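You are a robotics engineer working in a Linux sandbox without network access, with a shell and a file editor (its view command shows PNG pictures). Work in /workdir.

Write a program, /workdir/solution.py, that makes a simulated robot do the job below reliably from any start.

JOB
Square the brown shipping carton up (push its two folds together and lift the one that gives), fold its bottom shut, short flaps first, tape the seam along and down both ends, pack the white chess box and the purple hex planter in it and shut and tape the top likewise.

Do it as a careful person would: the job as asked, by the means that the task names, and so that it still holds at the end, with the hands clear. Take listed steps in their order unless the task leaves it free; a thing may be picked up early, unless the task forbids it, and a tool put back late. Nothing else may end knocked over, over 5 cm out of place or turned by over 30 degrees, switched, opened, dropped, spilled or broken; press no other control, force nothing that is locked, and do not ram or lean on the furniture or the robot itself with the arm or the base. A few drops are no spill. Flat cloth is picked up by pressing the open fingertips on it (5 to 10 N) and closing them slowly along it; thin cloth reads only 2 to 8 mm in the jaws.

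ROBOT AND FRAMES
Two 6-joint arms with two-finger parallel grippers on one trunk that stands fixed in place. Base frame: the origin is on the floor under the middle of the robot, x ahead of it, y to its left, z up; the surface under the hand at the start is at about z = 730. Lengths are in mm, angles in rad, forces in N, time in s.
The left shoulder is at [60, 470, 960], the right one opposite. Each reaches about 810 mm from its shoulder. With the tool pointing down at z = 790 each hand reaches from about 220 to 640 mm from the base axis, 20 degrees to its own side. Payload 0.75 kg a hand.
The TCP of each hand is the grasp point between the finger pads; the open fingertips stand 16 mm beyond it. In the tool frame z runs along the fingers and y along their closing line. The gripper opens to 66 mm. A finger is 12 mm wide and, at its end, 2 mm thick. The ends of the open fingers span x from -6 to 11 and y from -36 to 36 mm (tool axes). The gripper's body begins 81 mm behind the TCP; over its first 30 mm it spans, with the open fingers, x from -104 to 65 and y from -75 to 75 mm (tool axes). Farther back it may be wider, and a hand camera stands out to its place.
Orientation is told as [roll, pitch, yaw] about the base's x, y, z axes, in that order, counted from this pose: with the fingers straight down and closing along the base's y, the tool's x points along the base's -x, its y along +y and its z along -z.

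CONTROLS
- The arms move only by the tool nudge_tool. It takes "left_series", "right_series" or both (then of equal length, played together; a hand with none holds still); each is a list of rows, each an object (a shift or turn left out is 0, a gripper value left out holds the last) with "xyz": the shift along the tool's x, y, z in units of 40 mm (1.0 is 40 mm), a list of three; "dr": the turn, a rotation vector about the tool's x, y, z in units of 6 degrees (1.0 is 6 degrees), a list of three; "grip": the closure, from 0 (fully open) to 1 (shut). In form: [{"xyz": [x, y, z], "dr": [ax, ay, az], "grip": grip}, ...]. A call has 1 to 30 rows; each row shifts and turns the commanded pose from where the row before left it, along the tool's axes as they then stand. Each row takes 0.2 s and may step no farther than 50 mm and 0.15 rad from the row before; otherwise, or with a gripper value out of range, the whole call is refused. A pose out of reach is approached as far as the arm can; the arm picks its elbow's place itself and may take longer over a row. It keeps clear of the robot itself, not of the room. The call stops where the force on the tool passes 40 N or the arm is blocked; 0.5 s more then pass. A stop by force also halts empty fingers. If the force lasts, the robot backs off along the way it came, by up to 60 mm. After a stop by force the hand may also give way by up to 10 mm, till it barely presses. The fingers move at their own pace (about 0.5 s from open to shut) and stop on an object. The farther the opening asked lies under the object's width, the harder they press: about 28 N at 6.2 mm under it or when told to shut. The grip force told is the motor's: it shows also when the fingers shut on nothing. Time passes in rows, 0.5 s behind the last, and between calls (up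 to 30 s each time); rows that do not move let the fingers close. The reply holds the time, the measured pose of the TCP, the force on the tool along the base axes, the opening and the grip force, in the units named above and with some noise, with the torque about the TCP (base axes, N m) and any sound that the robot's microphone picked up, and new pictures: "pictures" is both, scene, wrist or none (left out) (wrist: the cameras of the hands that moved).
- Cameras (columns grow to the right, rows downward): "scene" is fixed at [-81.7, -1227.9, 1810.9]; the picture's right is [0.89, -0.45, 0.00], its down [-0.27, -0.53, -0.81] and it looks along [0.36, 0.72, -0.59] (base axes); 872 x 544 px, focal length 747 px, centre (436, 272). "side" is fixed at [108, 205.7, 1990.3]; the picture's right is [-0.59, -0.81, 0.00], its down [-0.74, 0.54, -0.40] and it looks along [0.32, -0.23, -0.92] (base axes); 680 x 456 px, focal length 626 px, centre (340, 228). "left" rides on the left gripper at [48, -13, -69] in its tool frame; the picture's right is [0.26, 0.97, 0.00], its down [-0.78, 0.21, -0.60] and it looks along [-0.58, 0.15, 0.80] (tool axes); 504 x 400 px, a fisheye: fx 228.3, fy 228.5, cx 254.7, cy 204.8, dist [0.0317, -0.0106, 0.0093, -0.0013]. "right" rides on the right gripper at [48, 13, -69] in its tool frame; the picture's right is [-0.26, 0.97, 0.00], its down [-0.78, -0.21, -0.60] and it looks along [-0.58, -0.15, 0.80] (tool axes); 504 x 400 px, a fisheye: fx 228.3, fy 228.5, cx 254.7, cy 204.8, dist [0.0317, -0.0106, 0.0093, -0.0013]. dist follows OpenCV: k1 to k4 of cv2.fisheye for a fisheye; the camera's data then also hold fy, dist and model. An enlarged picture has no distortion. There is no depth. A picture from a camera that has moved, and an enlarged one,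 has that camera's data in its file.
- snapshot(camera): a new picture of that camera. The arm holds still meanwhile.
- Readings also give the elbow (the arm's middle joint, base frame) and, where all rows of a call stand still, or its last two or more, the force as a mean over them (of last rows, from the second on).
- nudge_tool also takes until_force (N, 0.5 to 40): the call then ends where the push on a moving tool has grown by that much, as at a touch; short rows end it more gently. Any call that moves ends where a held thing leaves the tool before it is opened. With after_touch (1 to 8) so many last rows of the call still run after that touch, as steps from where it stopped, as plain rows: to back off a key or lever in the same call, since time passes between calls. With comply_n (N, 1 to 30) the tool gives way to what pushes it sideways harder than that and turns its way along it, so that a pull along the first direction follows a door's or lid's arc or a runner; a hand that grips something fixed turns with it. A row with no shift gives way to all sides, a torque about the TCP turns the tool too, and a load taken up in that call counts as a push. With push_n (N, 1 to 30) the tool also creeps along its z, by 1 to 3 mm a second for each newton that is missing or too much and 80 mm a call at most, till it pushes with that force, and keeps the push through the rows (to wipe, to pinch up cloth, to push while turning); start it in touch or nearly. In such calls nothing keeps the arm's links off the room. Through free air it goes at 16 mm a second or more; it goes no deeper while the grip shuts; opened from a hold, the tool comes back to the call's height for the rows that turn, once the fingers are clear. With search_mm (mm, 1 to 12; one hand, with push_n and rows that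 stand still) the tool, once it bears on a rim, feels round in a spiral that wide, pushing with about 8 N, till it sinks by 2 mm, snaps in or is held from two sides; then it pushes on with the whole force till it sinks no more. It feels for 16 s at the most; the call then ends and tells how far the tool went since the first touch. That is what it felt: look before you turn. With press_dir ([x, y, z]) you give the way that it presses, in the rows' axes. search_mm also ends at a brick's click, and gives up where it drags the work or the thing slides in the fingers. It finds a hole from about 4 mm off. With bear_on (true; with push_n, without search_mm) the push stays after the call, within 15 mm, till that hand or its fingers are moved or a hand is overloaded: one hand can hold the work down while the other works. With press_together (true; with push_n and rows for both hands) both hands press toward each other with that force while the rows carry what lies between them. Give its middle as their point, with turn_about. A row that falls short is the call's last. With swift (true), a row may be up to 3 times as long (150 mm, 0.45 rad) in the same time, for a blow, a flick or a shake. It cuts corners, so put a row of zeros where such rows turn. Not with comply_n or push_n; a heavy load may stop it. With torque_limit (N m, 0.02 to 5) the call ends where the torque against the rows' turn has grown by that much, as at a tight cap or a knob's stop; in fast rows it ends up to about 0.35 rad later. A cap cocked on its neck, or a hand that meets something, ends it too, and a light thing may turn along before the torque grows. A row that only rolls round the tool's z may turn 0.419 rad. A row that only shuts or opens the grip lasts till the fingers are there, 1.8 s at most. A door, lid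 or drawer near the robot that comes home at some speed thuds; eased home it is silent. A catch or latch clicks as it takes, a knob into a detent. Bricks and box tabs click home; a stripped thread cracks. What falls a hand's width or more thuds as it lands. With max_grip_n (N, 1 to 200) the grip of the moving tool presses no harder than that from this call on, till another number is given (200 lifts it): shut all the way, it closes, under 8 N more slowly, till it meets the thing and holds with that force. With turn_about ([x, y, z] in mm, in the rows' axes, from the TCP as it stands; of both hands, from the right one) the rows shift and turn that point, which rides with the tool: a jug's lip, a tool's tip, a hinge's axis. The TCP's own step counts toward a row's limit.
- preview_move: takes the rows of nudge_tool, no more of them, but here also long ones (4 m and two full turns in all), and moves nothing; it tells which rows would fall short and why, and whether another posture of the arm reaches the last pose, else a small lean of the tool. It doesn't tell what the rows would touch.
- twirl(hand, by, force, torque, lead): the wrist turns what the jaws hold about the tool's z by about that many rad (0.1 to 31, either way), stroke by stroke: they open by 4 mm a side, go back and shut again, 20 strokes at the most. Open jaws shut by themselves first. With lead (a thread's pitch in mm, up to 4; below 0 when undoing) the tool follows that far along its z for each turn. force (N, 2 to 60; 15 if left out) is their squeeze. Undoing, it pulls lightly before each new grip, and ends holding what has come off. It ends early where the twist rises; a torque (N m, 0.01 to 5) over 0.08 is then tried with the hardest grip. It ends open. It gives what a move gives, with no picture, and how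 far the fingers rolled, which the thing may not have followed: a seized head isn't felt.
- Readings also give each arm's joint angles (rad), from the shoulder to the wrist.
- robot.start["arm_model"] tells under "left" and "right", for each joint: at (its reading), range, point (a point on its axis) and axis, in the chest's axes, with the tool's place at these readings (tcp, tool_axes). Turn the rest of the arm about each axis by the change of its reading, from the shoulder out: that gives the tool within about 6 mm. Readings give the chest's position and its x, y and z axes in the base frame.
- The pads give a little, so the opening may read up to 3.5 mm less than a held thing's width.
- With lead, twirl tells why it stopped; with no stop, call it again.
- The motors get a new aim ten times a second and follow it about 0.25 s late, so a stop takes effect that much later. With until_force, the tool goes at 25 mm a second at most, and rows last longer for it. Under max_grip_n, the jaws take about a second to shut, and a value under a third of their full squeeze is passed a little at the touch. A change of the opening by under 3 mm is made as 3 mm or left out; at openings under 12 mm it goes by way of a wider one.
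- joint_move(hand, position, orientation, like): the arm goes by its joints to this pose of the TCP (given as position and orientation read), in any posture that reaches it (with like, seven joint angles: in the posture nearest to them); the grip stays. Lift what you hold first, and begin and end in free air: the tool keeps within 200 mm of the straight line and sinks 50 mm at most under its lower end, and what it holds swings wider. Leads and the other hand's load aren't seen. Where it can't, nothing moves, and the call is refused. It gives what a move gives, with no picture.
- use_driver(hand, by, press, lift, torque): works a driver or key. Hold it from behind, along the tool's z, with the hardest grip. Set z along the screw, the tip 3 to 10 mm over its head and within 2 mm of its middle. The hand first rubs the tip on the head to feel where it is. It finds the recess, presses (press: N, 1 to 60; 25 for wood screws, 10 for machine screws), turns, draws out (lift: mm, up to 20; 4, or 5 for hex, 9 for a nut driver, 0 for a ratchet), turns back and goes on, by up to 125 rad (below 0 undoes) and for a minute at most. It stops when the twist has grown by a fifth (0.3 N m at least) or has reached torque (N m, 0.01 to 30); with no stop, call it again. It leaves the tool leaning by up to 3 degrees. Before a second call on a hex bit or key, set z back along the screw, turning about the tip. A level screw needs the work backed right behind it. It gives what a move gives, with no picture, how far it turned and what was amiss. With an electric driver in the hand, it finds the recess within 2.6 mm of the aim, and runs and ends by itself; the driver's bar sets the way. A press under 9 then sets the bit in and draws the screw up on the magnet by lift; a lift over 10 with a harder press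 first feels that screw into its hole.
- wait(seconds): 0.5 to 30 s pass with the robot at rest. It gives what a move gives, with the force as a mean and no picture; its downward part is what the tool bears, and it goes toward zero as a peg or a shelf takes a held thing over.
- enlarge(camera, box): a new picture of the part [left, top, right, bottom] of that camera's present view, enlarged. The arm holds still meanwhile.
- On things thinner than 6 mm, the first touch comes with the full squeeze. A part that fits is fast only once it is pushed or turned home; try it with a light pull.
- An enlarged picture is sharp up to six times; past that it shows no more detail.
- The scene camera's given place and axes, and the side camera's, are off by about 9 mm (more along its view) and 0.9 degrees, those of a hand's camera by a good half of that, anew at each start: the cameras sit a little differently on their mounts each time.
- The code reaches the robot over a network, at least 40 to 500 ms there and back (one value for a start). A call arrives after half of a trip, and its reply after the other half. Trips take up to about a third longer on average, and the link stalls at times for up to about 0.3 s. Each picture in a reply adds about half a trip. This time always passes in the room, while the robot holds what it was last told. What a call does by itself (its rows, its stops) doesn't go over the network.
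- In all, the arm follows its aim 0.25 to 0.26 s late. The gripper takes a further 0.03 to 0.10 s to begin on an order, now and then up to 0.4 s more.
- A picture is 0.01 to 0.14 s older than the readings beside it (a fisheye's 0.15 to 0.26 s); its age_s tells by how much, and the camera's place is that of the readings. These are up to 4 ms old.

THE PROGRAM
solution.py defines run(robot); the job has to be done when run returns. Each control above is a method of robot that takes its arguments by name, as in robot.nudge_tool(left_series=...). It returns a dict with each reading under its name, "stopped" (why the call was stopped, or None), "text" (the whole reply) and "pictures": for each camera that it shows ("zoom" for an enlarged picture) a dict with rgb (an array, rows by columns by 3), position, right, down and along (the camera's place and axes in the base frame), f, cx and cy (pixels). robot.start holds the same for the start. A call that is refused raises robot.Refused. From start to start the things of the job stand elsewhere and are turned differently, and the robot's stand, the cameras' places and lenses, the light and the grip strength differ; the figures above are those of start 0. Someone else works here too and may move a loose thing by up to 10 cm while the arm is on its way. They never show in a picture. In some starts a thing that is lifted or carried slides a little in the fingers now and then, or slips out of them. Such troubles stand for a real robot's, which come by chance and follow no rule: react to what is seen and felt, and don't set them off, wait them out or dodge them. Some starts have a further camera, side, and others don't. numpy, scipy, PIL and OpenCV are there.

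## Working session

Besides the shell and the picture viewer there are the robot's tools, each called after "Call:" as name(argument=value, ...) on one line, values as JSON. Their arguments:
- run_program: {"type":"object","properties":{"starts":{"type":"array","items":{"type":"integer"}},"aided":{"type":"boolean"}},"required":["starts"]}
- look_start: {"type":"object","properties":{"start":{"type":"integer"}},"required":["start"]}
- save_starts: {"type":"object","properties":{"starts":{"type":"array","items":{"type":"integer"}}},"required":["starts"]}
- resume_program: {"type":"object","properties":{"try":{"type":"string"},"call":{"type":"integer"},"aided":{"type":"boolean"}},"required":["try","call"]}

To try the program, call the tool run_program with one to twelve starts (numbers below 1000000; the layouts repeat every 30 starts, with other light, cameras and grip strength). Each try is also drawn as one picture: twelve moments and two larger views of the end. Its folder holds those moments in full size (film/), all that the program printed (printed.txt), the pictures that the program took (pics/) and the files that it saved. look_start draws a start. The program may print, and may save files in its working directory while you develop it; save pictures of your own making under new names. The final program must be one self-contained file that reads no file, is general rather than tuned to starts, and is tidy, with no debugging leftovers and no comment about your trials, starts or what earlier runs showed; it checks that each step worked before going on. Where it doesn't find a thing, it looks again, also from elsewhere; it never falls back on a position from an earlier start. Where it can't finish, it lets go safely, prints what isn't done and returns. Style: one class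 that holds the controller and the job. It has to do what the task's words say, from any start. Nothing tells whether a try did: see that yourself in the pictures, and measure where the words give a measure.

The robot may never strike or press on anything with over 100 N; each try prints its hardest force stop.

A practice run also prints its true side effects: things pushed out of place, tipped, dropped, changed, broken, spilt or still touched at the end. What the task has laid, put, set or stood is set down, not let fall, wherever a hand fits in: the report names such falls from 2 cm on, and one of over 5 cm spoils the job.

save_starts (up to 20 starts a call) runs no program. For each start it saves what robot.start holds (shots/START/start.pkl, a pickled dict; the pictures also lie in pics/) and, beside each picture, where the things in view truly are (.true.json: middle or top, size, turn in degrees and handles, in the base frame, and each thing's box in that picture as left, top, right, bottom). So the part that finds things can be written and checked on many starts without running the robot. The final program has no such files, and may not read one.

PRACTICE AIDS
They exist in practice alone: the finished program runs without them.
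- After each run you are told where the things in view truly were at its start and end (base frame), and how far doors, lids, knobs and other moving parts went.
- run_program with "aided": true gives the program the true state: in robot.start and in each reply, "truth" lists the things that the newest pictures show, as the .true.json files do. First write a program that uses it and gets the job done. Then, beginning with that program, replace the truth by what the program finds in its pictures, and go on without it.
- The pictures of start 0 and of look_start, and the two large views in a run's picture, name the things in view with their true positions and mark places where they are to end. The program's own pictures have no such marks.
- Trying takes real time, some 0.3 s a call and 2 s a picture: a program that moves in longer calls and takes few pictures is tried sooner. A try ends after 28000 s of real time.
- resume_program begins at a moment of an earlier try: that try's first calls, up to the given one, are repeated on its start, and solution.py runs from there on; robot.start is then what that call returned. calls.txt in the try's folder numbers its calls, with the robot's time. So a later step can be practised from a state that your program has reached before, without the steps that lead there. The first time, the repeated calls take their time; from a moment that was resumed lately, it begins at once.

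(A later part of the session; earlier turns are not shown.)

```bash
cd /workdir && cat src/00_head.py src/10_arm.py
```

```text
"""Squares a flat carton, shuts and tapes its bottom, packs it, and shuts and tapes its top.

Lengths are in mm, forces in N; angles are in degrees unless they belong to a joint.
"""
from collections import namedtuple
from contextlib import suppress
from itertools import dropwhile, product
from types import SimpleNamespace

import cv2
import numpy as np
from scipy.spatial import ConvexHull
from scipy.spatial.distance import cdist
from scipy.spatial.transform import Rotation

X, Y, Z = np.eye(3)
LEVEL = np.array([1.0, 1.0, 0.0])
DOWN = np.diag([-1.0, 1.0, -1.0])
HANDS = ("left", "right")
TABLE = 730.0
Unfinished, Slipped = RuntimeError, InterruptedError

# A pose of the TCP, with the closure of the grip and the force with which the hand is to push there.
Way = namedtuple("Way", "p R grip push", defaults=(None, None))
# A convex body in its place, with the weights of log red, green and blue by which it stands out (None: it only hides).
Part = namedtuple("Part", "body p R tint")
# The middle and axes of the carton (x along the long walls, y along the tube), the angle between its walls, and
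# how far its flaps are folded: those at the -y and the +y end, each on the -x, +x, -z and +z wall.
Carton = namedtuple("Carton", "p R angle flaps")


def vec(*values):
    return np.array(values if len(values) > 1 else values[0], float)


def norm(v):
    return float(np.linalg.norm(v))


def unit(v):
    return vec(v) / norm(v)


def sin(degrees):
    return np.sin(np.radians(degrees))


def cos(degrees):
    return np.cos(np.radians(degrees))


def wrap(degrees, period=360.0):
    return (degrees + period / 2) % period - period / 2


def heading(v):
    return float(np.degrees(np.arctan2(v[1], v[0])))


def toward(degrees):
    return vec(cos(degrees), sin(degrees), 0)


def spin(rotation_vector):
    return cv2.Rodrigues(vec(rotation_vector))[0]


def swing(axis, angles):
    """The rotations about a unit axis by any array of angles in rad."""
    K = np.cross(np.eye(3), axis)
    angles = np.asarray(angles)[..., None, None]
    return np.eye(3) + np.sin(angles) * K + (1 - np.cos(angles)) * (K @ K)


def turn(axis, degrees):
    return spin(unit(axis) * np.radians(degrees))


def twist(R):
    return Rotation.from_matrix(R).as_rotvec()


def frame(z, y):
    """The rotation whose z axis is z and whose y axis is as near to y as can be."""
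    z = unit(z)
    y = unit(y - z * (y @ z))
    return np.column_stack([np.cross(y, z), y, z])


def solid(corners, spacing=9.0, above=-np.inf):
    """A convex body: its faces, and points along its edges (above a height) with the two faces that meet at each."""
    hull = ConvexHull(vec(corners))
    samples = []
    for face, (triangle, neighbours) in enumerate(zip(hull.simplices, hull.neighbors)):
        for k, other in enumerate(neighbours):
            sides = hull.equations[[face, other]]
            if other > face and sides[0, :3] @ sides[1, :3] < 0.998:
                a, b = hull.points[np.delete(triangle, k)]
                count = round(norm(b - a) / spacing) if max(a[2], b[2]) > above else 0
                samples += [(a + (b - a) * (i + 0.5) / count, unit(b - a), sides) for i in range(count)]
    points, tangents, sides = map(np.array, zip(*samples))
    return SimpleNamespace(faces=np.unique(hull.equations.round(5), axis=0), half=np.abs(hull.points).max(0), corners=hull.points,
                           points=points, tangents=tangents, sides=sides)


def block(*size):
    return solid(vec(list(product((-0.5, 0.5), repeat=3))) * size)


def hiding(parts):
    return [part._replace(tint=None) for part in parts]


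def prism(radius, height, sides):
    return solid([toward(360 * k / sides) * radius + Z * z * height for k in range(sides) for z in (-0.5, 0.5)])


class CartonPacker:
    """The controller of the two arms, the vision, and the job."""

    # ------------------------------------------------------------------ the arms

    SHOULDER = {"left": vec(60, 470, 960), "right": vec(60, -470, 960)}
    UPPER_ARM, FOREARM, HAND, ELBOW_OFFSET = 305.94, 300.0, 200.0, 0.1974
    JOINT_LOW = vec(-3.054, -1.815, 0.035, -3.054, -1.832, -3.054)
    JOINT_HIGH = vec(3.054, 1.2217, 3.106, 3.054, 2.199, 3.054)
    STIFFNESS = vec(43, 265, 227, 10.4, 37.1, 10.4)  # N m per rad
    FRICTION = vec(4.5, 10, 9.5, 3.5, 3, 6) / 1000  # rad by which a joint trails its aim
    UNBORNE = vec(0, 11, 6, 2, 3, 0)  # weight at the hand that each joint's motor doesn't make up for
    EFFORT = vec(450, 450, 350, 120, 160, 60)  # mm of way that a rad of each joint counts as
    FINGERTIP = vec(4, 0, 16)

    def __init__(self, robot):
        self.robot = robot
        self.reading = dict(robot.start)
        self.sounds = []
        self.errors = {h: np.zeros(12) for h in HANDS}  # of the six joints' readings, and of the camera's mount
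        self.aim = {h: self.forward(h, self.angles(h)) for h in HANDS}
        self.goal = {h: Way(*self.pose(h)) for h in HANDS}
        self.lead = {h: np.zeros(6) for h in HANDS}
        self.trim = {h: np.zeros(3) for h in HANDS}
        self.point = {h: self.FINGERTIP for h in HANDS}
        self.load = {h: None for h in HANDS}
        self.held = {h: np.zeros((0, 4)) for h in HANDS}
        self.carried = {h: None for h in HANDS}
        self.adrift = set(HANDS)
        self.tone = {h: np.zeros(3) for h in HANDS}
        self.things = {}
        self.places, self.spots, self.grasps = {}, {}, {}
        self.carton = None
        self.beside = False  # whether the left hand presses on the carton beside the seam, and not astride it
        self.gun, self.swivel, self.gun_home, self.gun_fallen = None, 0.0, None, False
        self.dice = np.random.default_rng(0)

    def links(self, hand, q):
        """The point and axis of each joint, and the pose of the TCP, at these joint angles."""
        side = 1 if hand == "right" else -1
        p, R, joints = self.SHOULDER[hand], np.eye(3), []
        chain = ((side * Z, 0, 0), (Y, self.ELBOW_OFFSET, self.UPPER_ARM), (Y, -self.ELBOW_OFFSET, self.FOREARM),
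                 (side * Z, 0, 0), (Y, 0, 0), (side * Z, 0, self.HAND))
        for angle, (axis, offset, length) in zip(np.moveaxis(q, -1, 0), chain):
            joints.append((p, R @ axis))
            R = R @ (swing(axis, angle + offset) if angle.ndim else spin(axis * (angle + offset)))
            p = p + R[..., 2] * length
        return joints, p, R

    def forward(self, hand, q):
        return self.links(hand, q)[1:]

    def joints(self, hand, p, R):
        """The joint angles for a pose of the TCP, or None where the arm is too short."""
        side = 1 if hand == "right" else -1
        w = p - R[:, 2] * self.HAND - self.SHOULDER[hand]
        bend = (w @ w - self.UPPER_ARM ** 2 - self.FOREARM ** 2) / (2 * self.UPPER_ARM * self.FOREARM)
        if abs(bend) > 0.985:
            return None
        elbow = np.arccos(bend)
        waist = np.arctan2(w[1], w[0])
        pitch = (np.arctan2(np.hypot(w[0], w[1]), w[2])
                 - np.arctan2(self.FOREARM * np.sin(elbow), self.UPPER_ARM + self.FOREARM * bend))
        M = (spin(Z * waist) @ spin(Y * (pitch + elbow))).T @ R
        return vec(side * waist, pitch - self.ELBOW_OFFSET, elbow + self.ELBOW_OFFSET,
                   side * np.arctan2(M[1, 2], M[0, 2]), np.arccos(np.clip(M[2, 2], -1, 1)),
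                   side * np.arctan2(M[2, 1], -M[2, 0]))

    def spare(self, hand, q):
        """How far, in rad, these joint angles stay from their limits, from a straight elbow and from a wrist flip."""
        q = q - self.errors[hand][:6]
        return min((q - self.JOINT_LOW).min(), (self.JOINT_HIGH - q).min(), q[..., 4].min() - 0.15, q[..., 2].min() - 0.4)

    def margin(self, hand, ways):
        """What the joints have to spare along these poses."""
        Q = [self.joints(hand, w[0], w[1]) for w in ways]
        if any(q is None for q in Q):
            return -9.0
        return -1.0 if len(Q) > 1 and np.abs(np.diff(Q, axis=0)).max() > 2.0 else self.spare(hand, vec(Q))

    def choose(self, hand, plans, ignore=None):
        """Of (cost, poses) plans, the poses that are cheapest once joint limits and nearby things are counted."""
        best = (np.inf, None)
        for cost, ways in sorted(plans, key=lambda plan: plan[0]):
            margin = self.margin(hand, ways) if cost < best[0] else -1
            if margin > 0.02:
                cost += 200 * max(0, 0.2 - margin)
                if ignore is not None:
                    gap = self.clearance(hand, vec([self.joints(hand, w.p, w.R) for w in ways]), ignore).min()
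                    cost += 3 * max(0, 12 - gap) if gap > -20 else np.inf
                best = min(best, (cost, ways), key=lambda plan: plan[0])
        if best[1] is None:
            raise Unfinished(f"the {hand} hand has no posture for the next move")
        return best[1]

    def angles(self, hand):
        return np.delete(vec(self.reading[hand + "_joint angles"]), 2)

    def true_angles(self, hand):
        return self.angles(hand) + self.errors[hand][:6]

    def pose(self, hand):
        """Where the TCP truly is, by the readings and their known errors."""
        return self.forward(hand, self.true_angles(hand))

    def tip(self, hand):
        p, R = self.pose(hand)
        return p + R @ self.point[hand]

    def width(self, hand):
        return self.reading[hand + "_width"]

    def call(self, name, **arguments):
        reply = getattr(self.robot, name)(**arguments)
        self.reading.update(reply)
        self.sounds += [line for line in reply.get("text", "").split("\n") if line.startswith("heard")]
        return reply

    def leverage(self, hand, q, point):
        """By how many rad each joint gives for each newton at a point of the tool."""
        joints, p, R = self.links(hand, q)
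        return vec([np.cross(axis, p + R @ point - at) for at, axis in joints]) / 1000 / self.STIFFNESS[:, None]

    def sag(self, hand, q):
        """By how much the joints give under the arm's weight and its load."""
        sag = self.leverage(hand, q, -100 * Z)[:, 2] * self.UNBORNE
        if self.load[hand] is not None:
            sag += self.leverage(hand, q, self.load[hand][0])[:, 2] * self.load[hand][1]
        return sag

    def felt(self, hand):
        """The force with which a hand pushes at its working point, going by how far its soft joints give."""
        q = self.true_angles(hand)
        give = self.joints(hand, *self.aim[hand]) - self.angles(hand) - self.sag(hand, q)
        slopes = self.leverage(hand, q, self.point[hand]) / self.FRICTION[:, None]
        return np.linalg.solve(slopes.T @ slopes + np.eye(3) / 100, slopes.T @ (give / self.FRICTION))

    def between(self, hand, a, b, share, by_joints):
        """The pose that lies this share of the way from a to b."""
        if by_joints:
            qa, qb = self.joints(hand, a.p, a.R), self.joints(hand, b.p, b.R)
            if qa is None or qb is None:
                raise Unfinished(f"the {hand} hand can't reach {b.p.round()}")
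            p, R = self.forward(hand, qa + (qb - qa) * share)
        else:
            p, R = a.p + (b.p - a.p) * share, a.R @ spin(twist(a.R.T @ b.R) * share)
        pushes = [np.zeros(3) if w.push is None else w.push for w in (a, b)]
        return Way(p, R, b.grip, pushes[0] + (pushes[1] - pushes[0]) * share)

    def sample(self, routes, step, by_joints):
        """Cuts the hands' routes into equally many poses that lie at most step apart."""
        poses = {h: [] for h in routes}
        last = {h: self.goal[h] for h in routes}
        for i in range(max(map(len, routes.values()))):
            ends = {h: Way(*route[min(i, len(route) - 1)]) for h, route in routes.items()}
            count = 1
            for h, end in ends.items():
                probe = [self.between(h, last[h], end, k / 6, by_joints) for k in range(7)]
                for a, b in zip(probe, probe[1:]):
                    count = max(count, 6 * norm(b.p - a.p) / step, 6 * norm(twist(a.R.T @ b.R)) / 0.135,
                                6 * norm(b.push - a.push) / 4)
            count = int(np.ceil(count - 1e-6))
            for h, end in ends.items():
                poses[h] += [self.between(h, last[h], end, (k + 1) / count, by_joints) for k in range(count)]
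            last = ends
        return poses

    def aims(self, hand, poses):
        """What has to be commanded for the soft, sticking joints to pass through these poses."""
        before = self.joints(hand, self.goal[hand].p, self.goal[hand].R)
        lead, aims = self.lead[hand], []
        for way in poses:
            q = self.joints(hand, way.p, way.R)
            trimmed = self.joints(hand, way.p + self.trim[hand], way.R)
            if q is None or trimmed is None or np.abs(q - before).max() > 1.2:
                raise Unfinished(f"the {hand} hand can't reach {way.p.round()}")
            lead = np.clip(lead + 4 * (q - before), -self.FRICTION, self.FRICTION)
            aimed = (trimmed - self.errors[hand][:6] + lead + self.sag(hand, q)
                     + self.leverage(hand, q, self.point[hand]) @ way.push)
            limited = np.clip(aimed, self.JOINT_LOW + 0.01, self.JOINT_HIGH - 0.01)
            if np.abs(limited - aimed).max() > 0.08:
                raise Unfinished(f"the {hand} hand can't reach {way.p.round()}")
            aims.append(Way(*self.forward(hand, limited), way.grip))
            before = q
        return aims, lead

    def move(self, left=None, right=None, step=42.0, by_joints=False, **options):
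        """Moves one hand or both through the given poses; tells whether they got to the end."""
        routes = {h: r if isinstance(r, list) else [r] for h, r in zip(HANDS, (left, right)) if r is not None}
        poses = self.sample(routes, step, by_joints)
        planned = {h: self.aims(h, poses[h]) for h in routes}
        rows, reached = {h: [] for h in routes}, []
        last = {h: Way(*self.aim[h]) for h in routes}
        for ends in zip(*(planned[h][0] for h in routes)):
            ends = dict(zip(routes, ends))
            count = int(1 + max(max(norm(e.p - last[h].p) / 49, norm(twist(last[h].R.T @ e.R)) / 0.148)
                                for h, e in ends.items()))
            for k in range(count):
                for h, end in ends.items():
                    a, b = last[h], self.between(h, last[h], end, 1 / (count - k), False)
                    row = {"xyz": (a.R.T @ (b.p - a.p) / 40).tolist(),
                           "dr": (np.degrees(twist(a.R.T @ b.R)) / 6).tolist()}
                    rows[h].append(row if b.grip is None else {**row, "grip": float(b.grip)})
                    last[h] = b
                reached.append(dict(last))
        for first in range(0, len(reached), 30):
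            series = {h + "_series": rows[h][first:first + 30] for h in routes}
            reply = self.call("nudge_tool", **series, **options)
            if reply["stopped"] or any(words in reply["text"] for words in ("out of reach", "fell short", "pose is now")):
                self.recover(routes)
                return False
            for h in routes:
                self.aim[h] = reached[first:first + 30][-1][h][:2]
        for h in routes:
            self.goal[h], self.lead[h] = poses[h][-1], planned[h][1]
        self.check_hands()
        return True

    def recover(self, moved):
        """After a stop, which slackens both hands: anchors them, and has one that was pressing at rest press again."""
        pressing = {h: (self.goal[h], self.trim[h]) for h in HANDS if h not in moved and np.any(self.goal[h].push)}
        self.call("wait", seconds=1)
        self.adrift.update(HANDS)
        self.anchor()
        self.check_hands()
        for hand, (way, self.trim[hand]) in pressing.items():
            self.move(**{hand: way}, step=6)

    def anchor(self, like=None):
        """Tells each hand whose aim is no longer known exactly, in absolute terms, to stay where it is."""
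        for hand in sorted(self.adrift):
            self.goal[hand], self.lead[hand], self.trim[hand] = Way(*self.pose(hand)), np.zeros(6), np.zeros(3)
            p, R = self.aim[hand] = self.forward(hand, self.angles(hand) + self.sag(hand, self.true_angles(hand)))
            with suppress(self.robot.Refused):
                self.call("joint_move", hand=hand, position=p.tolist(),
                          like=np.insert(self.angles(hand) if like is None else like, 2, 0).tolist(),
                          orientation=Rotation.from_matrix(R @ DOWN).as_euler("xyz").tolist())
                self.adrift.discard(hand)

    def lag(self, hand):
        """How far the hand's working point still is from where it was sent."""
        return self.goal[hand].p + self.goal[hand].R @ self.point[hand] - self.tip(hand)

    def shifted(self, hand, by=(0, 0, 0), grip=None):
        return Way(self.goal[hand].p + vec(by), self.goal[hand].R, grip)

    def grip(self, hand, closure, force=200):
        return self.move(**{hand: self.goal[hand]._replace(grip=closure)}, max_grip_n=force)

    def settle(self, hand, tolerance=2.0, axes=np.eye(3)):
        """Corrects the aim of a hand that is free along these axes till it is where it was sent."""
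        for _ in range(3):
            lag = self.lag(hand) @ axes.T @ axes
            if norm(lag) < tolerance:
                return
            self.trim[hand] = np.clip(self.trim[hand] + lag, -15, 15)
            self.move(**{hand: self.goal[hand]})

    def at_tip(self, point, R, grip=None, push=None):
        """The pose that puts the middle of the fingertips at a point."""
        return Way(point - R @ self.FINGERTIP, R, grip, push)

    # ------------------------------------------------------------------ ways through the room

    # Balls (x, y, z, radius, in the tool's axes) that fill a shut hand; the first four move with the fingers.
    BALLS = vec((3, 4, 0, 16), (3, -4, 0, 16), (0, 22, -42, 25), (0, -22, -42, 25), (0, 58, -90, 25), (0, -58, -90, 25),
                (0, 0, -95, 30), (54, 0, -85, 20), (-82, 0, -105, 34), (-40, 0, -120, 30), (0, 0, -145, 38),
                (0, 0, -200, 45))
    ROOM = {"table": [Part(block(1400, 2000, 200), vec(400, 0, TABLE - 100), np.eye(3), None)],
            "platform": [Part(block(600, 1500, 300), vec(-110, 0, 690), np.eye(3), None)]}

    def balls(self, hand, q, with_load=True):
        """Middles and radii of balls that fill the arm, the hand and what it holds."""
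        joints, p, R = self.links(hand, q)
        local = np.vstack([self.BALLS, self.held[hand][:None if with_load else 0]])
        local[:4, 1] += np.sign(local[:4, 1]) * self.width(hand) / 2
        shoulder, elbow, wrist = (joints[k][0] for k in (1, 2, 4))
        arm = [wrist + (elbow - wrist) * share for share in (0.25, 0.5, 0.75, 1)] + [(elbow + shoulder) / 2]
        return (np.concatenate([p[..., None, :] + local[:, :3] @ np.swapaxes(R, -1, -2), np.stack(arm, -2)], -2),
                np.append(local[:, 3], np.full(len(arm), 48)))

    def clearance(self, hand, q, ignore=()):
        """How far the arm keeps from the room, the things in it and the other arm."""
        middles, radii = self.balls(hand, q)
        other = HANDS[hand == "left"]
        others, other_radii = self.balls(other, self.true_angles(other))
        gaps = [(cdist(middles.reshape(-1, 3), others) - other_radii - 12).min(1).reshape(middles.shape[:-1])]
        for part in (part for name, parts in {**self.ROOM, **self.things}.items() if name not in ignore for part in parts):
            beyond = np.abs((middles - part.p) @ part.R) - part.body.half
            gaps.append(np.linalg.norm(np.maximum(beyond, 0), axis=-1) + np.minimum(beyond.max(-1), 0))
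        return (np.min(gaps, 0) - radii).min(-1)

    def route(self, hand, way):
        """Joint angles on a short way to a pose that keeps clear of everything."""
        ends = [self.joints(hand, w.p, w.R) for w in (self.goal[hand], way)]
        if ends[0] is None or ends[1] is None:
            raise Unfinished(f"the {hand} hand can't reach {way.p.round()}")
        first, last = ends
        at_ends = self.clearance(hand, vec(ends))
        shares = np.linspace(0, 1, 9)[1:, None]

        def costs(vias):
            stops = np.concatenate([np.broadcast_to(first, (len(vias), 1, 6)), vias,
                                    np.broadcast_to(last, (len(vias), 1, 6))], 1)
            q = (stops[:, :-1, None] + np.diff(stops, axis=1)[:, :, None] * shares).reshape(len(vias), -1, 6)
            wanted = np.minimum(32, np.minimum(*(gap - 3 + 0.2 * np.linalg.norm((q - end) * self.EFFORT, axis=-1)
                                                 for gap, end in zip(at_ends, ends))))
            outreach = np.sin(q[..., 1] + self.ELBOW_OFFSET) + np.sin(q[..., 1] + q[..., 2])
            lack = np.maximum(wanted - self.clearance(hand, q), 100 * (0.45 - outreach)).max(1).clip(0)
            height = self.forward(hand, q)[0][..., 2].mean(1) if self.carried[hand] else 0
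            return np.linalg.norm(np.diff(stops, axis=1) * self.EFFORT, axis=-1).sum(1) + 60 * lack + 2 * height, lack

        best = first + (last - first) * vec(1 / 3, 2 / 3)[:, None]
        if costs(best[None])[1][0] == 0:
            return [last]
        dice = self.dice
        low, high = np.maximum(self.JOINT_LOW + 0.15, vec(-9, -9, 0.6, -9, 0.3, -9)), self.JOINT_HIGH - 0.15
        for scale in (1, 1, 0.6, 0.4, 0.25, 0.15, 0.1):
            vias = best + scale * (dice.normal(size=(160, 2, 6)) + dice.normal(size=(160, 1, 6))) * 90 / self.EFFORT.clip(200)
            vias[:20] = vec(ends) + dice.normal(size=(20, 2, 6)) * 0.08 - vec(0, 0.3, 0, 0, 0, 0)
            vias = np.concatenate([best[None], np.clip(vias, low, high)])
            cost, lack = costs(vias)
            best = vias[cost.argmin()]
        if lack[cost.argmin()] > 14:
            raise Unfinished(f"the {hand} hand finds no free way to {way.p.round()}")
        return [*best, last]

    def travel(self, hand, way, step=42.0):
        """Takes a hand to a pose through free air."""
        self.trim[hand] = np.zeros(3)
        for attempt in range(3):
            if self.angles(hand)[4] < 0:  # the wrist has flipped
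                self.adrift = {hand}
                self.anchor(like=self.joints(hand, *self.aim[hand]))
            ways = [Way(*self.forward(hand, q), way.grip) for q in self.route(hand, way)]
            if self.move(**{hand: ways}, by_joints=True, step=step):
                if norm(self.lag(hand)) > 14 and not self.carried[hand]:
                    log("   ADRIFT", hand, self.lag(hand))
                    self.adrift.add(hand)
                if hand not in self.adrift or attempt == 2:
                    return
                self.anchor()
        raise Unfinished(f"the {hand} hand is held up on its way to {way.p.round()}")
```

```bash
cd /workdir && tools/sum 098 33 53 44; tools/s 098 33 'step7' 60
```

```text
33: <0@47> <1@100> L2>33 p0.71/33 <2@139> <3@155> f0 f1 f2 f3 fo@205 heldB[92 93 89 90] gu@241 R3/6 R12/22 snap R3/4 tape1.0 <4@416> <5@457> ch@490 pl@521 <6@528> <7@549> f0 f1 f3 f2 fo@606 heldT[92 90 40 90] gu@643 R0/11 R0/11 R0/11 R0/11 R0/12 R0/12 R0/12 R0/12 tape-0.4 !!the carton isn't as expected end1397
     Not done: shutting and taping its top (the carton isn't as expected).
44: <0@47> <1@95> L2>33 p0.80/34 <2@128> <3@145> f0 f1 f2 f3 fo@194 heldB[93 93 89 90] gu@232 R3/5 snap R11/54 R12/25 snap R3/5 tape1.0 <4@616> <5@659> ASIDE chess  !!the right hand has no posture for the next mov end923
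     Not done: packing it, turning it to the gun, shutting and taping its top (the right hand has no posture for the next move).
53: <0@47> <1@88> L2>34 p0.67/34 <2@127> <3@143> f0 f1 f2 f3 fo@200 heldB[92 92 56 39] STOP349(the held thing left th) AGAIN aps !!the long flaps don't go down tape-0.0 f2 fo@276 heldB[92 93 89 90] gu@312 R3/4 R12/16 snap R3/4 tape0.8 <4@462> <5@502> ch@541 pl@575 <6@582> <7@602> f0 f1 f3 f2 fo@659 heldT[90 89 39 78] gu@694 STOP1057(the held thing left th) SLIP tape gun [ 505.97 -593.38  864.02] 1060.3 AGAIN s slip !!InterruptedError: the tape gun has slipped out of the right hand tape-0.0 fo@753 heldT[91 91 90 90] gu@788 R3/5 R12/17 snap R3/4 tape0.7 <8@947> end1421
     The carton is packed, shut and taped.
[548 822.2] ==== step7 (real 1149)
[555 837.1] folded 0 w87 B[91 95 90 90] T[172 -0 0 -0] c(347,-150,782) |l p(324,473,1049) lag(6,-3,1) w66 |r p(276,-67,830) lag(-5,-5,-8) w4
  carton 0.86/298 at(348,-145,780) az-44 w87 (90,90,90,90)(88,0,4,-1) err(-1,3,-3) 0.6 true w87 B[91 95 90 90] T[94 -0 0 -0]
   flap 0 [(10, 150), (29, 145), (48, 167), (62, 155), (92, 204)]
  carton 0.87/309 at(348,-145,780) az-44 w87 (90,90,90,90)(92,0,4,-1) err(-1,3,-3) 0.6 true w87 B[91 95 90 90] T[94 -0 0 -0] (5 fits)
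[570 861.6] folded 1 w87 B[90 92 90 90] T[93 162 0 -0] c(348,-146,782) |l p(324,473,1049) lag(6,-3,1) w66 |r p(428,-211,831) lag(-6,-1,-11) w7
  carton 0.86/310 at(349,-142,780) az-44 w88 (90,90,90,90)(92,88,4,-1) err(-1,2,-2) 0.5 true w87 B[90 92 90 90] T[93 91 0 -0]
   flap 1 [(13, 134), (27, 156), (40, 163), (68, 172), (90, 221)]
  carton 0.87/314 at(349,-142,781) az-44 w88 (90,90,90,90)(92,90,4,-1) err(-2,2,-2) 0.5 true w87 B[90 92 90 90] T[93 91 0 -0] (5 fits)
[584 884.5] folded 3 w87 B[90 92 90 90] T[93 91 0 90] c(357,-137,782) |l p(324,473,1050) lag(6,-3,0) w66 |r p(317,-186,854) lag(-2,0,-2) w65
  carton 0.80/279 at(363,-127,780) az-44 w88 (90,90,90,90)(92,90,4,43) err(0,3,-2) 0.8 true w87 B[90 92 90 90] T[93 90 0 45]
   flap 3 [(8, 49), (39, 186), (48, 188), (62, 140), (79, 95)]
  carton 0.77/221 at(363,-127,781) az-44 w88 (90,90,90,90)(92,90,4,79) err(0,3,-2) 0.9 true w87 B[90 92 90 90] T[93 90 0 45] (5 fits)
[598 907.3] folded 2 w87 B[90 91 90 90] T[93 89 81 45] c(356,-139,782) |l p(324,473,1050) lag(6,-3,0) w66 |r p(406,-82,858) lag(-3,-7,-7) w65
  carton 0.84/267 at(352,-146,780) az-40 w87 (90,90,90,90)(88,88,43,48) err(-2,2,-2) -0.1 true w87 B[90 90 90 90] T[92 88 40 45]
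   flap 2 [(5, 19), (36, 176), (38, 176), (64, 126), (93, 217)]
  carton 0.90/287 at(353,-146,780) az-40 w87 (90,90,90,90)(88,88,93,48) err(-2,2,-2) -0.3 true w87 B[90 90 90 90] T[92 88 40 45] (5 fits)
[605 917.5] ==== folded (real 1243)
  carton 0.83/286 at(352,-146,784) az-40 w89 (90,90,90,90)(88,88,93,48) err(-2,2,2) -0.1 true w87 B[90 90 90 90] T[92 88 40 45]
[619 941.8] held w87 B[90 90 90 90] T[92 90 40 90] c(357,-140,782) |l p(302,-106,851) lag(8,-3,2) w34 |r p(328,-473,1043) lag(2,3,7) w66
  carton 0.72/160 at(359,-138,781) az-43 w88 (90,90,90,90)(88,88,88,88) err(0,0,-2) 1.2 true w87 B[90 90 90 90] T[92 90 40 90]
  locate tape  True at(737,-574) err(1,3) -0
  locate tape  True at(737,-575) err(1,1) -0
  gun 0.92/115 p(-79,-27,35) tilt54 err(2,2,3) rot(2,0,0) lag(4,-5,8)
[642 973.2] ==== gun (real 1330)
  gun 0.78/99 p(-79,-29,35) tilt54 err(1,-1,-1) rot(1,0,1) lag(2,-1,6)
  gun 0.70/89 p(-80,-28,35) tilt54 err(3,2,0) rot(0,0,0) lag(-1,-3,4)
  carton 0.60/37 at(360,-139,781) az-43 w88 (90,90,90,90)(88,88,88,88) err(0,-1,-1) 0.7 true w87 B[90 90 90 90] T[92 90 40 90]
touch rol(-123,-2,-45) err(2,2,-2) lag(2,1,-3) tr(-5,-1,11) F0.8 g-57 c(1,1) T[92 90 40 90] t54 R0
-157 rol(-123,-1,-45) err(1,2,-5) lag(2,0,-4) tr(-6,-1,8) F3.4 g-57 c(1,1) T[92 90 40 90] t54 R0
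-157 rol(-123,-2,-45) err(2,3,-4) lag(1,0,-3) tr(-6,-1,6) F3.4 g-56 c(1,1) T[92 90 40 90] t54 R0
-154 rol(-123,-2,-42) err(2,3,-5) lag(2,-1,0) tr(-6,-2,6) F3.4 g-56 c(1,1) T[92 90 40 90] t54 R0
  carton 0.58/37 at(359,-139,781) az-44 w88 (90,90,90,90)(88,88,88,88) err(0,-1,-2) 0.4 true w87 B[90 ? 90 90] T[92 90 40 90]
-152 rol(-124,0,-41) err(2,1,-5) lag(2,-1,-1) tr(-4,-2,6) F2.7 g-56 c(0,1) T[92 90 40 90] t54 R0
-150 rol(-124,-1,-41) err(2,2,-5) lag(0,1,-4) tr(-3,-1,4) F4.0 g-53 c(0,1) T[92 90 40 90] t54 R0
-149 rol(-124,0,-39) err(2,0,-4) lag(1,0,-3) tr(-4,-1,2) F5.3 g-52 c(1,1) T[92 90 40 90] t54 R0
-142 rol(-124,0,-31) err(2,0,-5) lag(3,-1,2) tr(-6,-2,3) F3.9 g-52 c(1,1) T[92 90 40 90] t55 R0
-139 rol(-123,-1,-28) err(1,3,-4) lag(4,-1,1) tr(-8,-3,4) F3.7 g-52 c(1,1) T[92 90 40 90] t55 R0
  carton 0.61/39 at(359,-138,782) az-44 w88 (90,90,90,90)(88,88,88,88) err(0,0,-1) 0.2 true w87 B[90 ? 90 90] T[92 90 40 90]
-137 rol(-124,0,-26) err(2,0,-2) lag(5,-1,0) tr(-8,-3,4) F3.8 g-51 c(0,0) T[92 90 40 90] t55 R0
-135 rol(-124,0,-21) err(1,0,-4) lag(5,-1,-2) tr(-8,-3,3) F4.3 g-52 c(0,0) T[92 90 40 90] t55 R0
-134 rol(-124,0,-21) err(1,1,-4) lag(5,-1,-1) tr(-8,-4,2) F4.8 g-52 c(0,0) T[92 90 40 90] t55 R0
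  gun 0.77/91 p(-81,-25,35) tilt55 err(3,4,-4) rot(-1,-1,-2) lag(-2,-1,3)
  carton 0.59/38 at(358,-139,781) az-44 w88 (90,90,90,90)(88,88,88,88) err(-1,-1,-1) -0.1 true w87 B[90 ? 90 90] T[92 90 40 90]
touch rol(-123,-3,-49) err(0,3,-5) lag(5,-2,2) tr(-3,1,7) F1.4 g-52 c(0,1) T[92 90 40 90] t55 R0
-160 rol(-123,-2,-49) err(1,2,-5) lag(4,-1,1) tr(-5,1,8) F3.9 g-51 c(0,1) T[92 90 40 90] t55 R0
-160 rol(-124,0,-49) err(1,0,-4) lag(4,-1,0) tr(-6,0,8) F3.5 g-51 c(0,1) T[92 90 40 90] t56 R0
-157 rol(-124,-1,-44) err(1,1,-5) lag(5,-1,0) tr(-6,-1,7) F3.6 g-51 c(0,1) T[92 90 40 90] t56 R0
  carton 0.59/38 at(358,-138,782) az-44 w88 (90,90,90,90)(88,88,88,88) err(-1,0,-1) -0.2 true w87 B[90 ? 90 90] T[92 90 40 90]
-155 rol(-123,-1,-40) err(1,0,-6) lag(4,0,-1) tr(-7,-1,7) F4.2 g-52 c(0,1) T[92 90 40 90] t56 R0
-153 rol(-124,-4,-39) err(1,3,-5) lag(5,0,-1) tr(-8,-1,7) F4.7 g-52 c(0,1) T[92 90 40 90] t56 R0
-152 rol(-123,-1,-35) err(1,0,-6) lag(5,0,-3) tr(-9,-1,5) F5.1 g-52 c(0,1) T[92 90 40 90] t56 R0
-145 rol(-123,-1,-32) err(1,0,-5) lag(5,0,0) tr(-9,-1,5) F3.4 g-52 c(0,1) T[92 90 40 90] t56 R0
-142 rol(-123,-4,-29) err(1,3,-4) lag(5,0,-1) tr(-9,-1,4) F3.1 g-52 c(0,1) T[92 90 40 90] t56 R0
  carton 0.61/38 at(358,-138,781) az-44 w88 (90,90,90,90)(88,88,88,88) err(-1,0,-1) -0.2 true w87 B[90 ? 90 90] T[92 90 40 90]
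-140 rol(-124,-2,-26) err(2,1,-5) lag(4,0,-1) tr(-7,-1,4) F3.3 g-52 c(0,1) T[92 90 40 90] t56 R0
-138 rol(-124,-2,-25) err(2,1,-5) lag(5,0,0) tr(-6,-1,4) F4.1 g-52 c(0,1) T[92 90 40 90] t56 R0
-137 rol(-123,-3,-23) err(1,2,-6) lag(4,0,0) tr(-6,-1,3) F4.7 g-52 c(0,1) T[92 90 40 90] t56 R0
  gun 0.73/86 p(-81,-25,35) tilt56 err(3,2,-2) rot(1,0,-1) lag(-2,-1,3)
  carton 0.59/37 at(358,-138,782) az-44 w88 (90,90,90,90)(88,88,88,88) err(-1,0,-1) -0.2 true w87 B[90 ? 90 90] T[92 90 40 90]
```

```bash
cd /workdir && tools/s 098 53 'folded 2' 12; echo ...; tools/s 098 53 'step7' 30 | tail -18
```

```text
[178 284.1] folded 2 w87 B[92 92 84 -1] T[0 -0 -3 5] c(358,-136,851) |l p(429,192,876) lag(2,-1,-3) w0 |r p(306,-177,927) lag(-9,4,-4) w65
  carton 0.90/329 at(360,-125,851) az-43 w86 (90,92,43,0) err(-2,1,0) 0.4 true w87 B[92 92 41 -1]
   flap 2 [(5, 3), (41, 219), (41, 213), (63, 166), (79, 162)]
  carton 0.83/305 at(361,-125,851) az-43 w86 (90,92,79,0) err(-2,1,0) 0.5 true w87 B[92 92 41 -1] (5 fits)
[192 307.5] folded 3 w87 B[92 92 41 81] T[0 -0 7 -1] c(353,-135,851) |l p(429,192,876) lag(2,-1,-3) w0 |r p(397,-84,929) lag(1,-1,-7) w65
  carton 0.86/379 at(349,-139,851) az-42 w87 (88,88,41,43) err(-2,2,0) 0.7 true w87 B[92 92 41 39]
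   flap 3 [(6, 92), (24, 81), (39, 279), (63, 178), (91, 288)]
  carton 0.96/365 at(349,-138,851) az-42 w87 (88,88,41,91) err(-2,2,0) 0.6 true w87 B[92 92 41 39] (5 fits)
[199 317.0] ==== folded (real 416)
  carton 0.82/292 at(349,-139,852) az-43 w87 (88,88,41,91) err(-2,1,1) 0.2 true w87 B[92 92 41 39]
[213 338.2] held w87 B[92 92 56 39] T[0 -0 8 1] c(345,-138,853) |l p(281,-112,935) lag(27,12,-14) w33 |r p(325,-472,1050) lag(5,2,0) w66
  carton 0.81/246 at(349,-134,852) az-48 w87 (88,88,88,88) err(1,1,0) -0.3 true w87 B[92 92 56 39] T[0 -0 9 1]
...
  carton 0.87/263 at(356,-132,782) az-43 w88 (90,90,90,90)(88,88,1,70) err(-1,1,-1) 0.4 true w87 B[90 90 90 90] T[90 89 1 44] (5 fits)
[651 989.9] folded 2 w87 B[90 90 90 90] T[90 89 81 44] c(349,-146,782) |l p(324,470,1051) lag(6,-1,-1) w66 |r p(399,-94,860) lag(0,-6,-7) w65
  carton 0.90/302 at(345,-151,782) az-42 w88 (90,90,90,90)(88,88,43,43) err(-2,1,-1) 0.3 true w87 B[90 90 90 90] T[90 89 39 44]
   flap 2 [(5, 63), (39, 271), (39, 278), (64, 168), (92, 285)]
  carton 0.99/314 at(346,-151,782) az-42 w88 (90,90,90,90)(88,88,92,43) err(-1,0,-1) 0.3 true w87 B[90 90 90 90] T[90 89 39 44] (5 fits)
[658 1000.1] ==== folded (real 1360)
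  carton 0.81/267 at(346,-150,783) az-43 w88 (90,90,90,90)(88,88,92,43) err(-1,2,1) -0.0 true w87 B[90 90 90 90] T[90 89 39 44]
[672 1022.8] held w87 B[90 90 90 90] T[90 89 39 78] c(346,-146,787) |l p(289,-117,860) lag(16,5,-8) w34 |r p(324,-470,1050) lag(6,0,0) w66
  carton 0.79/166 at(350,-143,784) az-47 w87 (90,90,90,90)(88,88,88,88) err(2,1,-3) 0.1 true w87 B[90 90 90 90] T[90 89 39 78] tilt4
  locate tape  True at(699,-562) err(0,-1) -0
  locate tape  True at(698,-562) err(0,0) -0
  gun 0.81/88 p(-79,-27,24) tilt52 err(0,2,3) rot(-1,1,0) lag(3,-3,19)
[693 1051.2] ==== gun (real 1452)
    STOP t=1057.2 stopped in row 16 (right hand): the held thing left the tool; the commanded pose is now the measured one
SLIP tape gun [ 505.97 -593.38  864.02] 1060.3
AGAIN s slipped out of the {hand} hand")
InterruptedError: the tape gun has slipped out of the right hand
```

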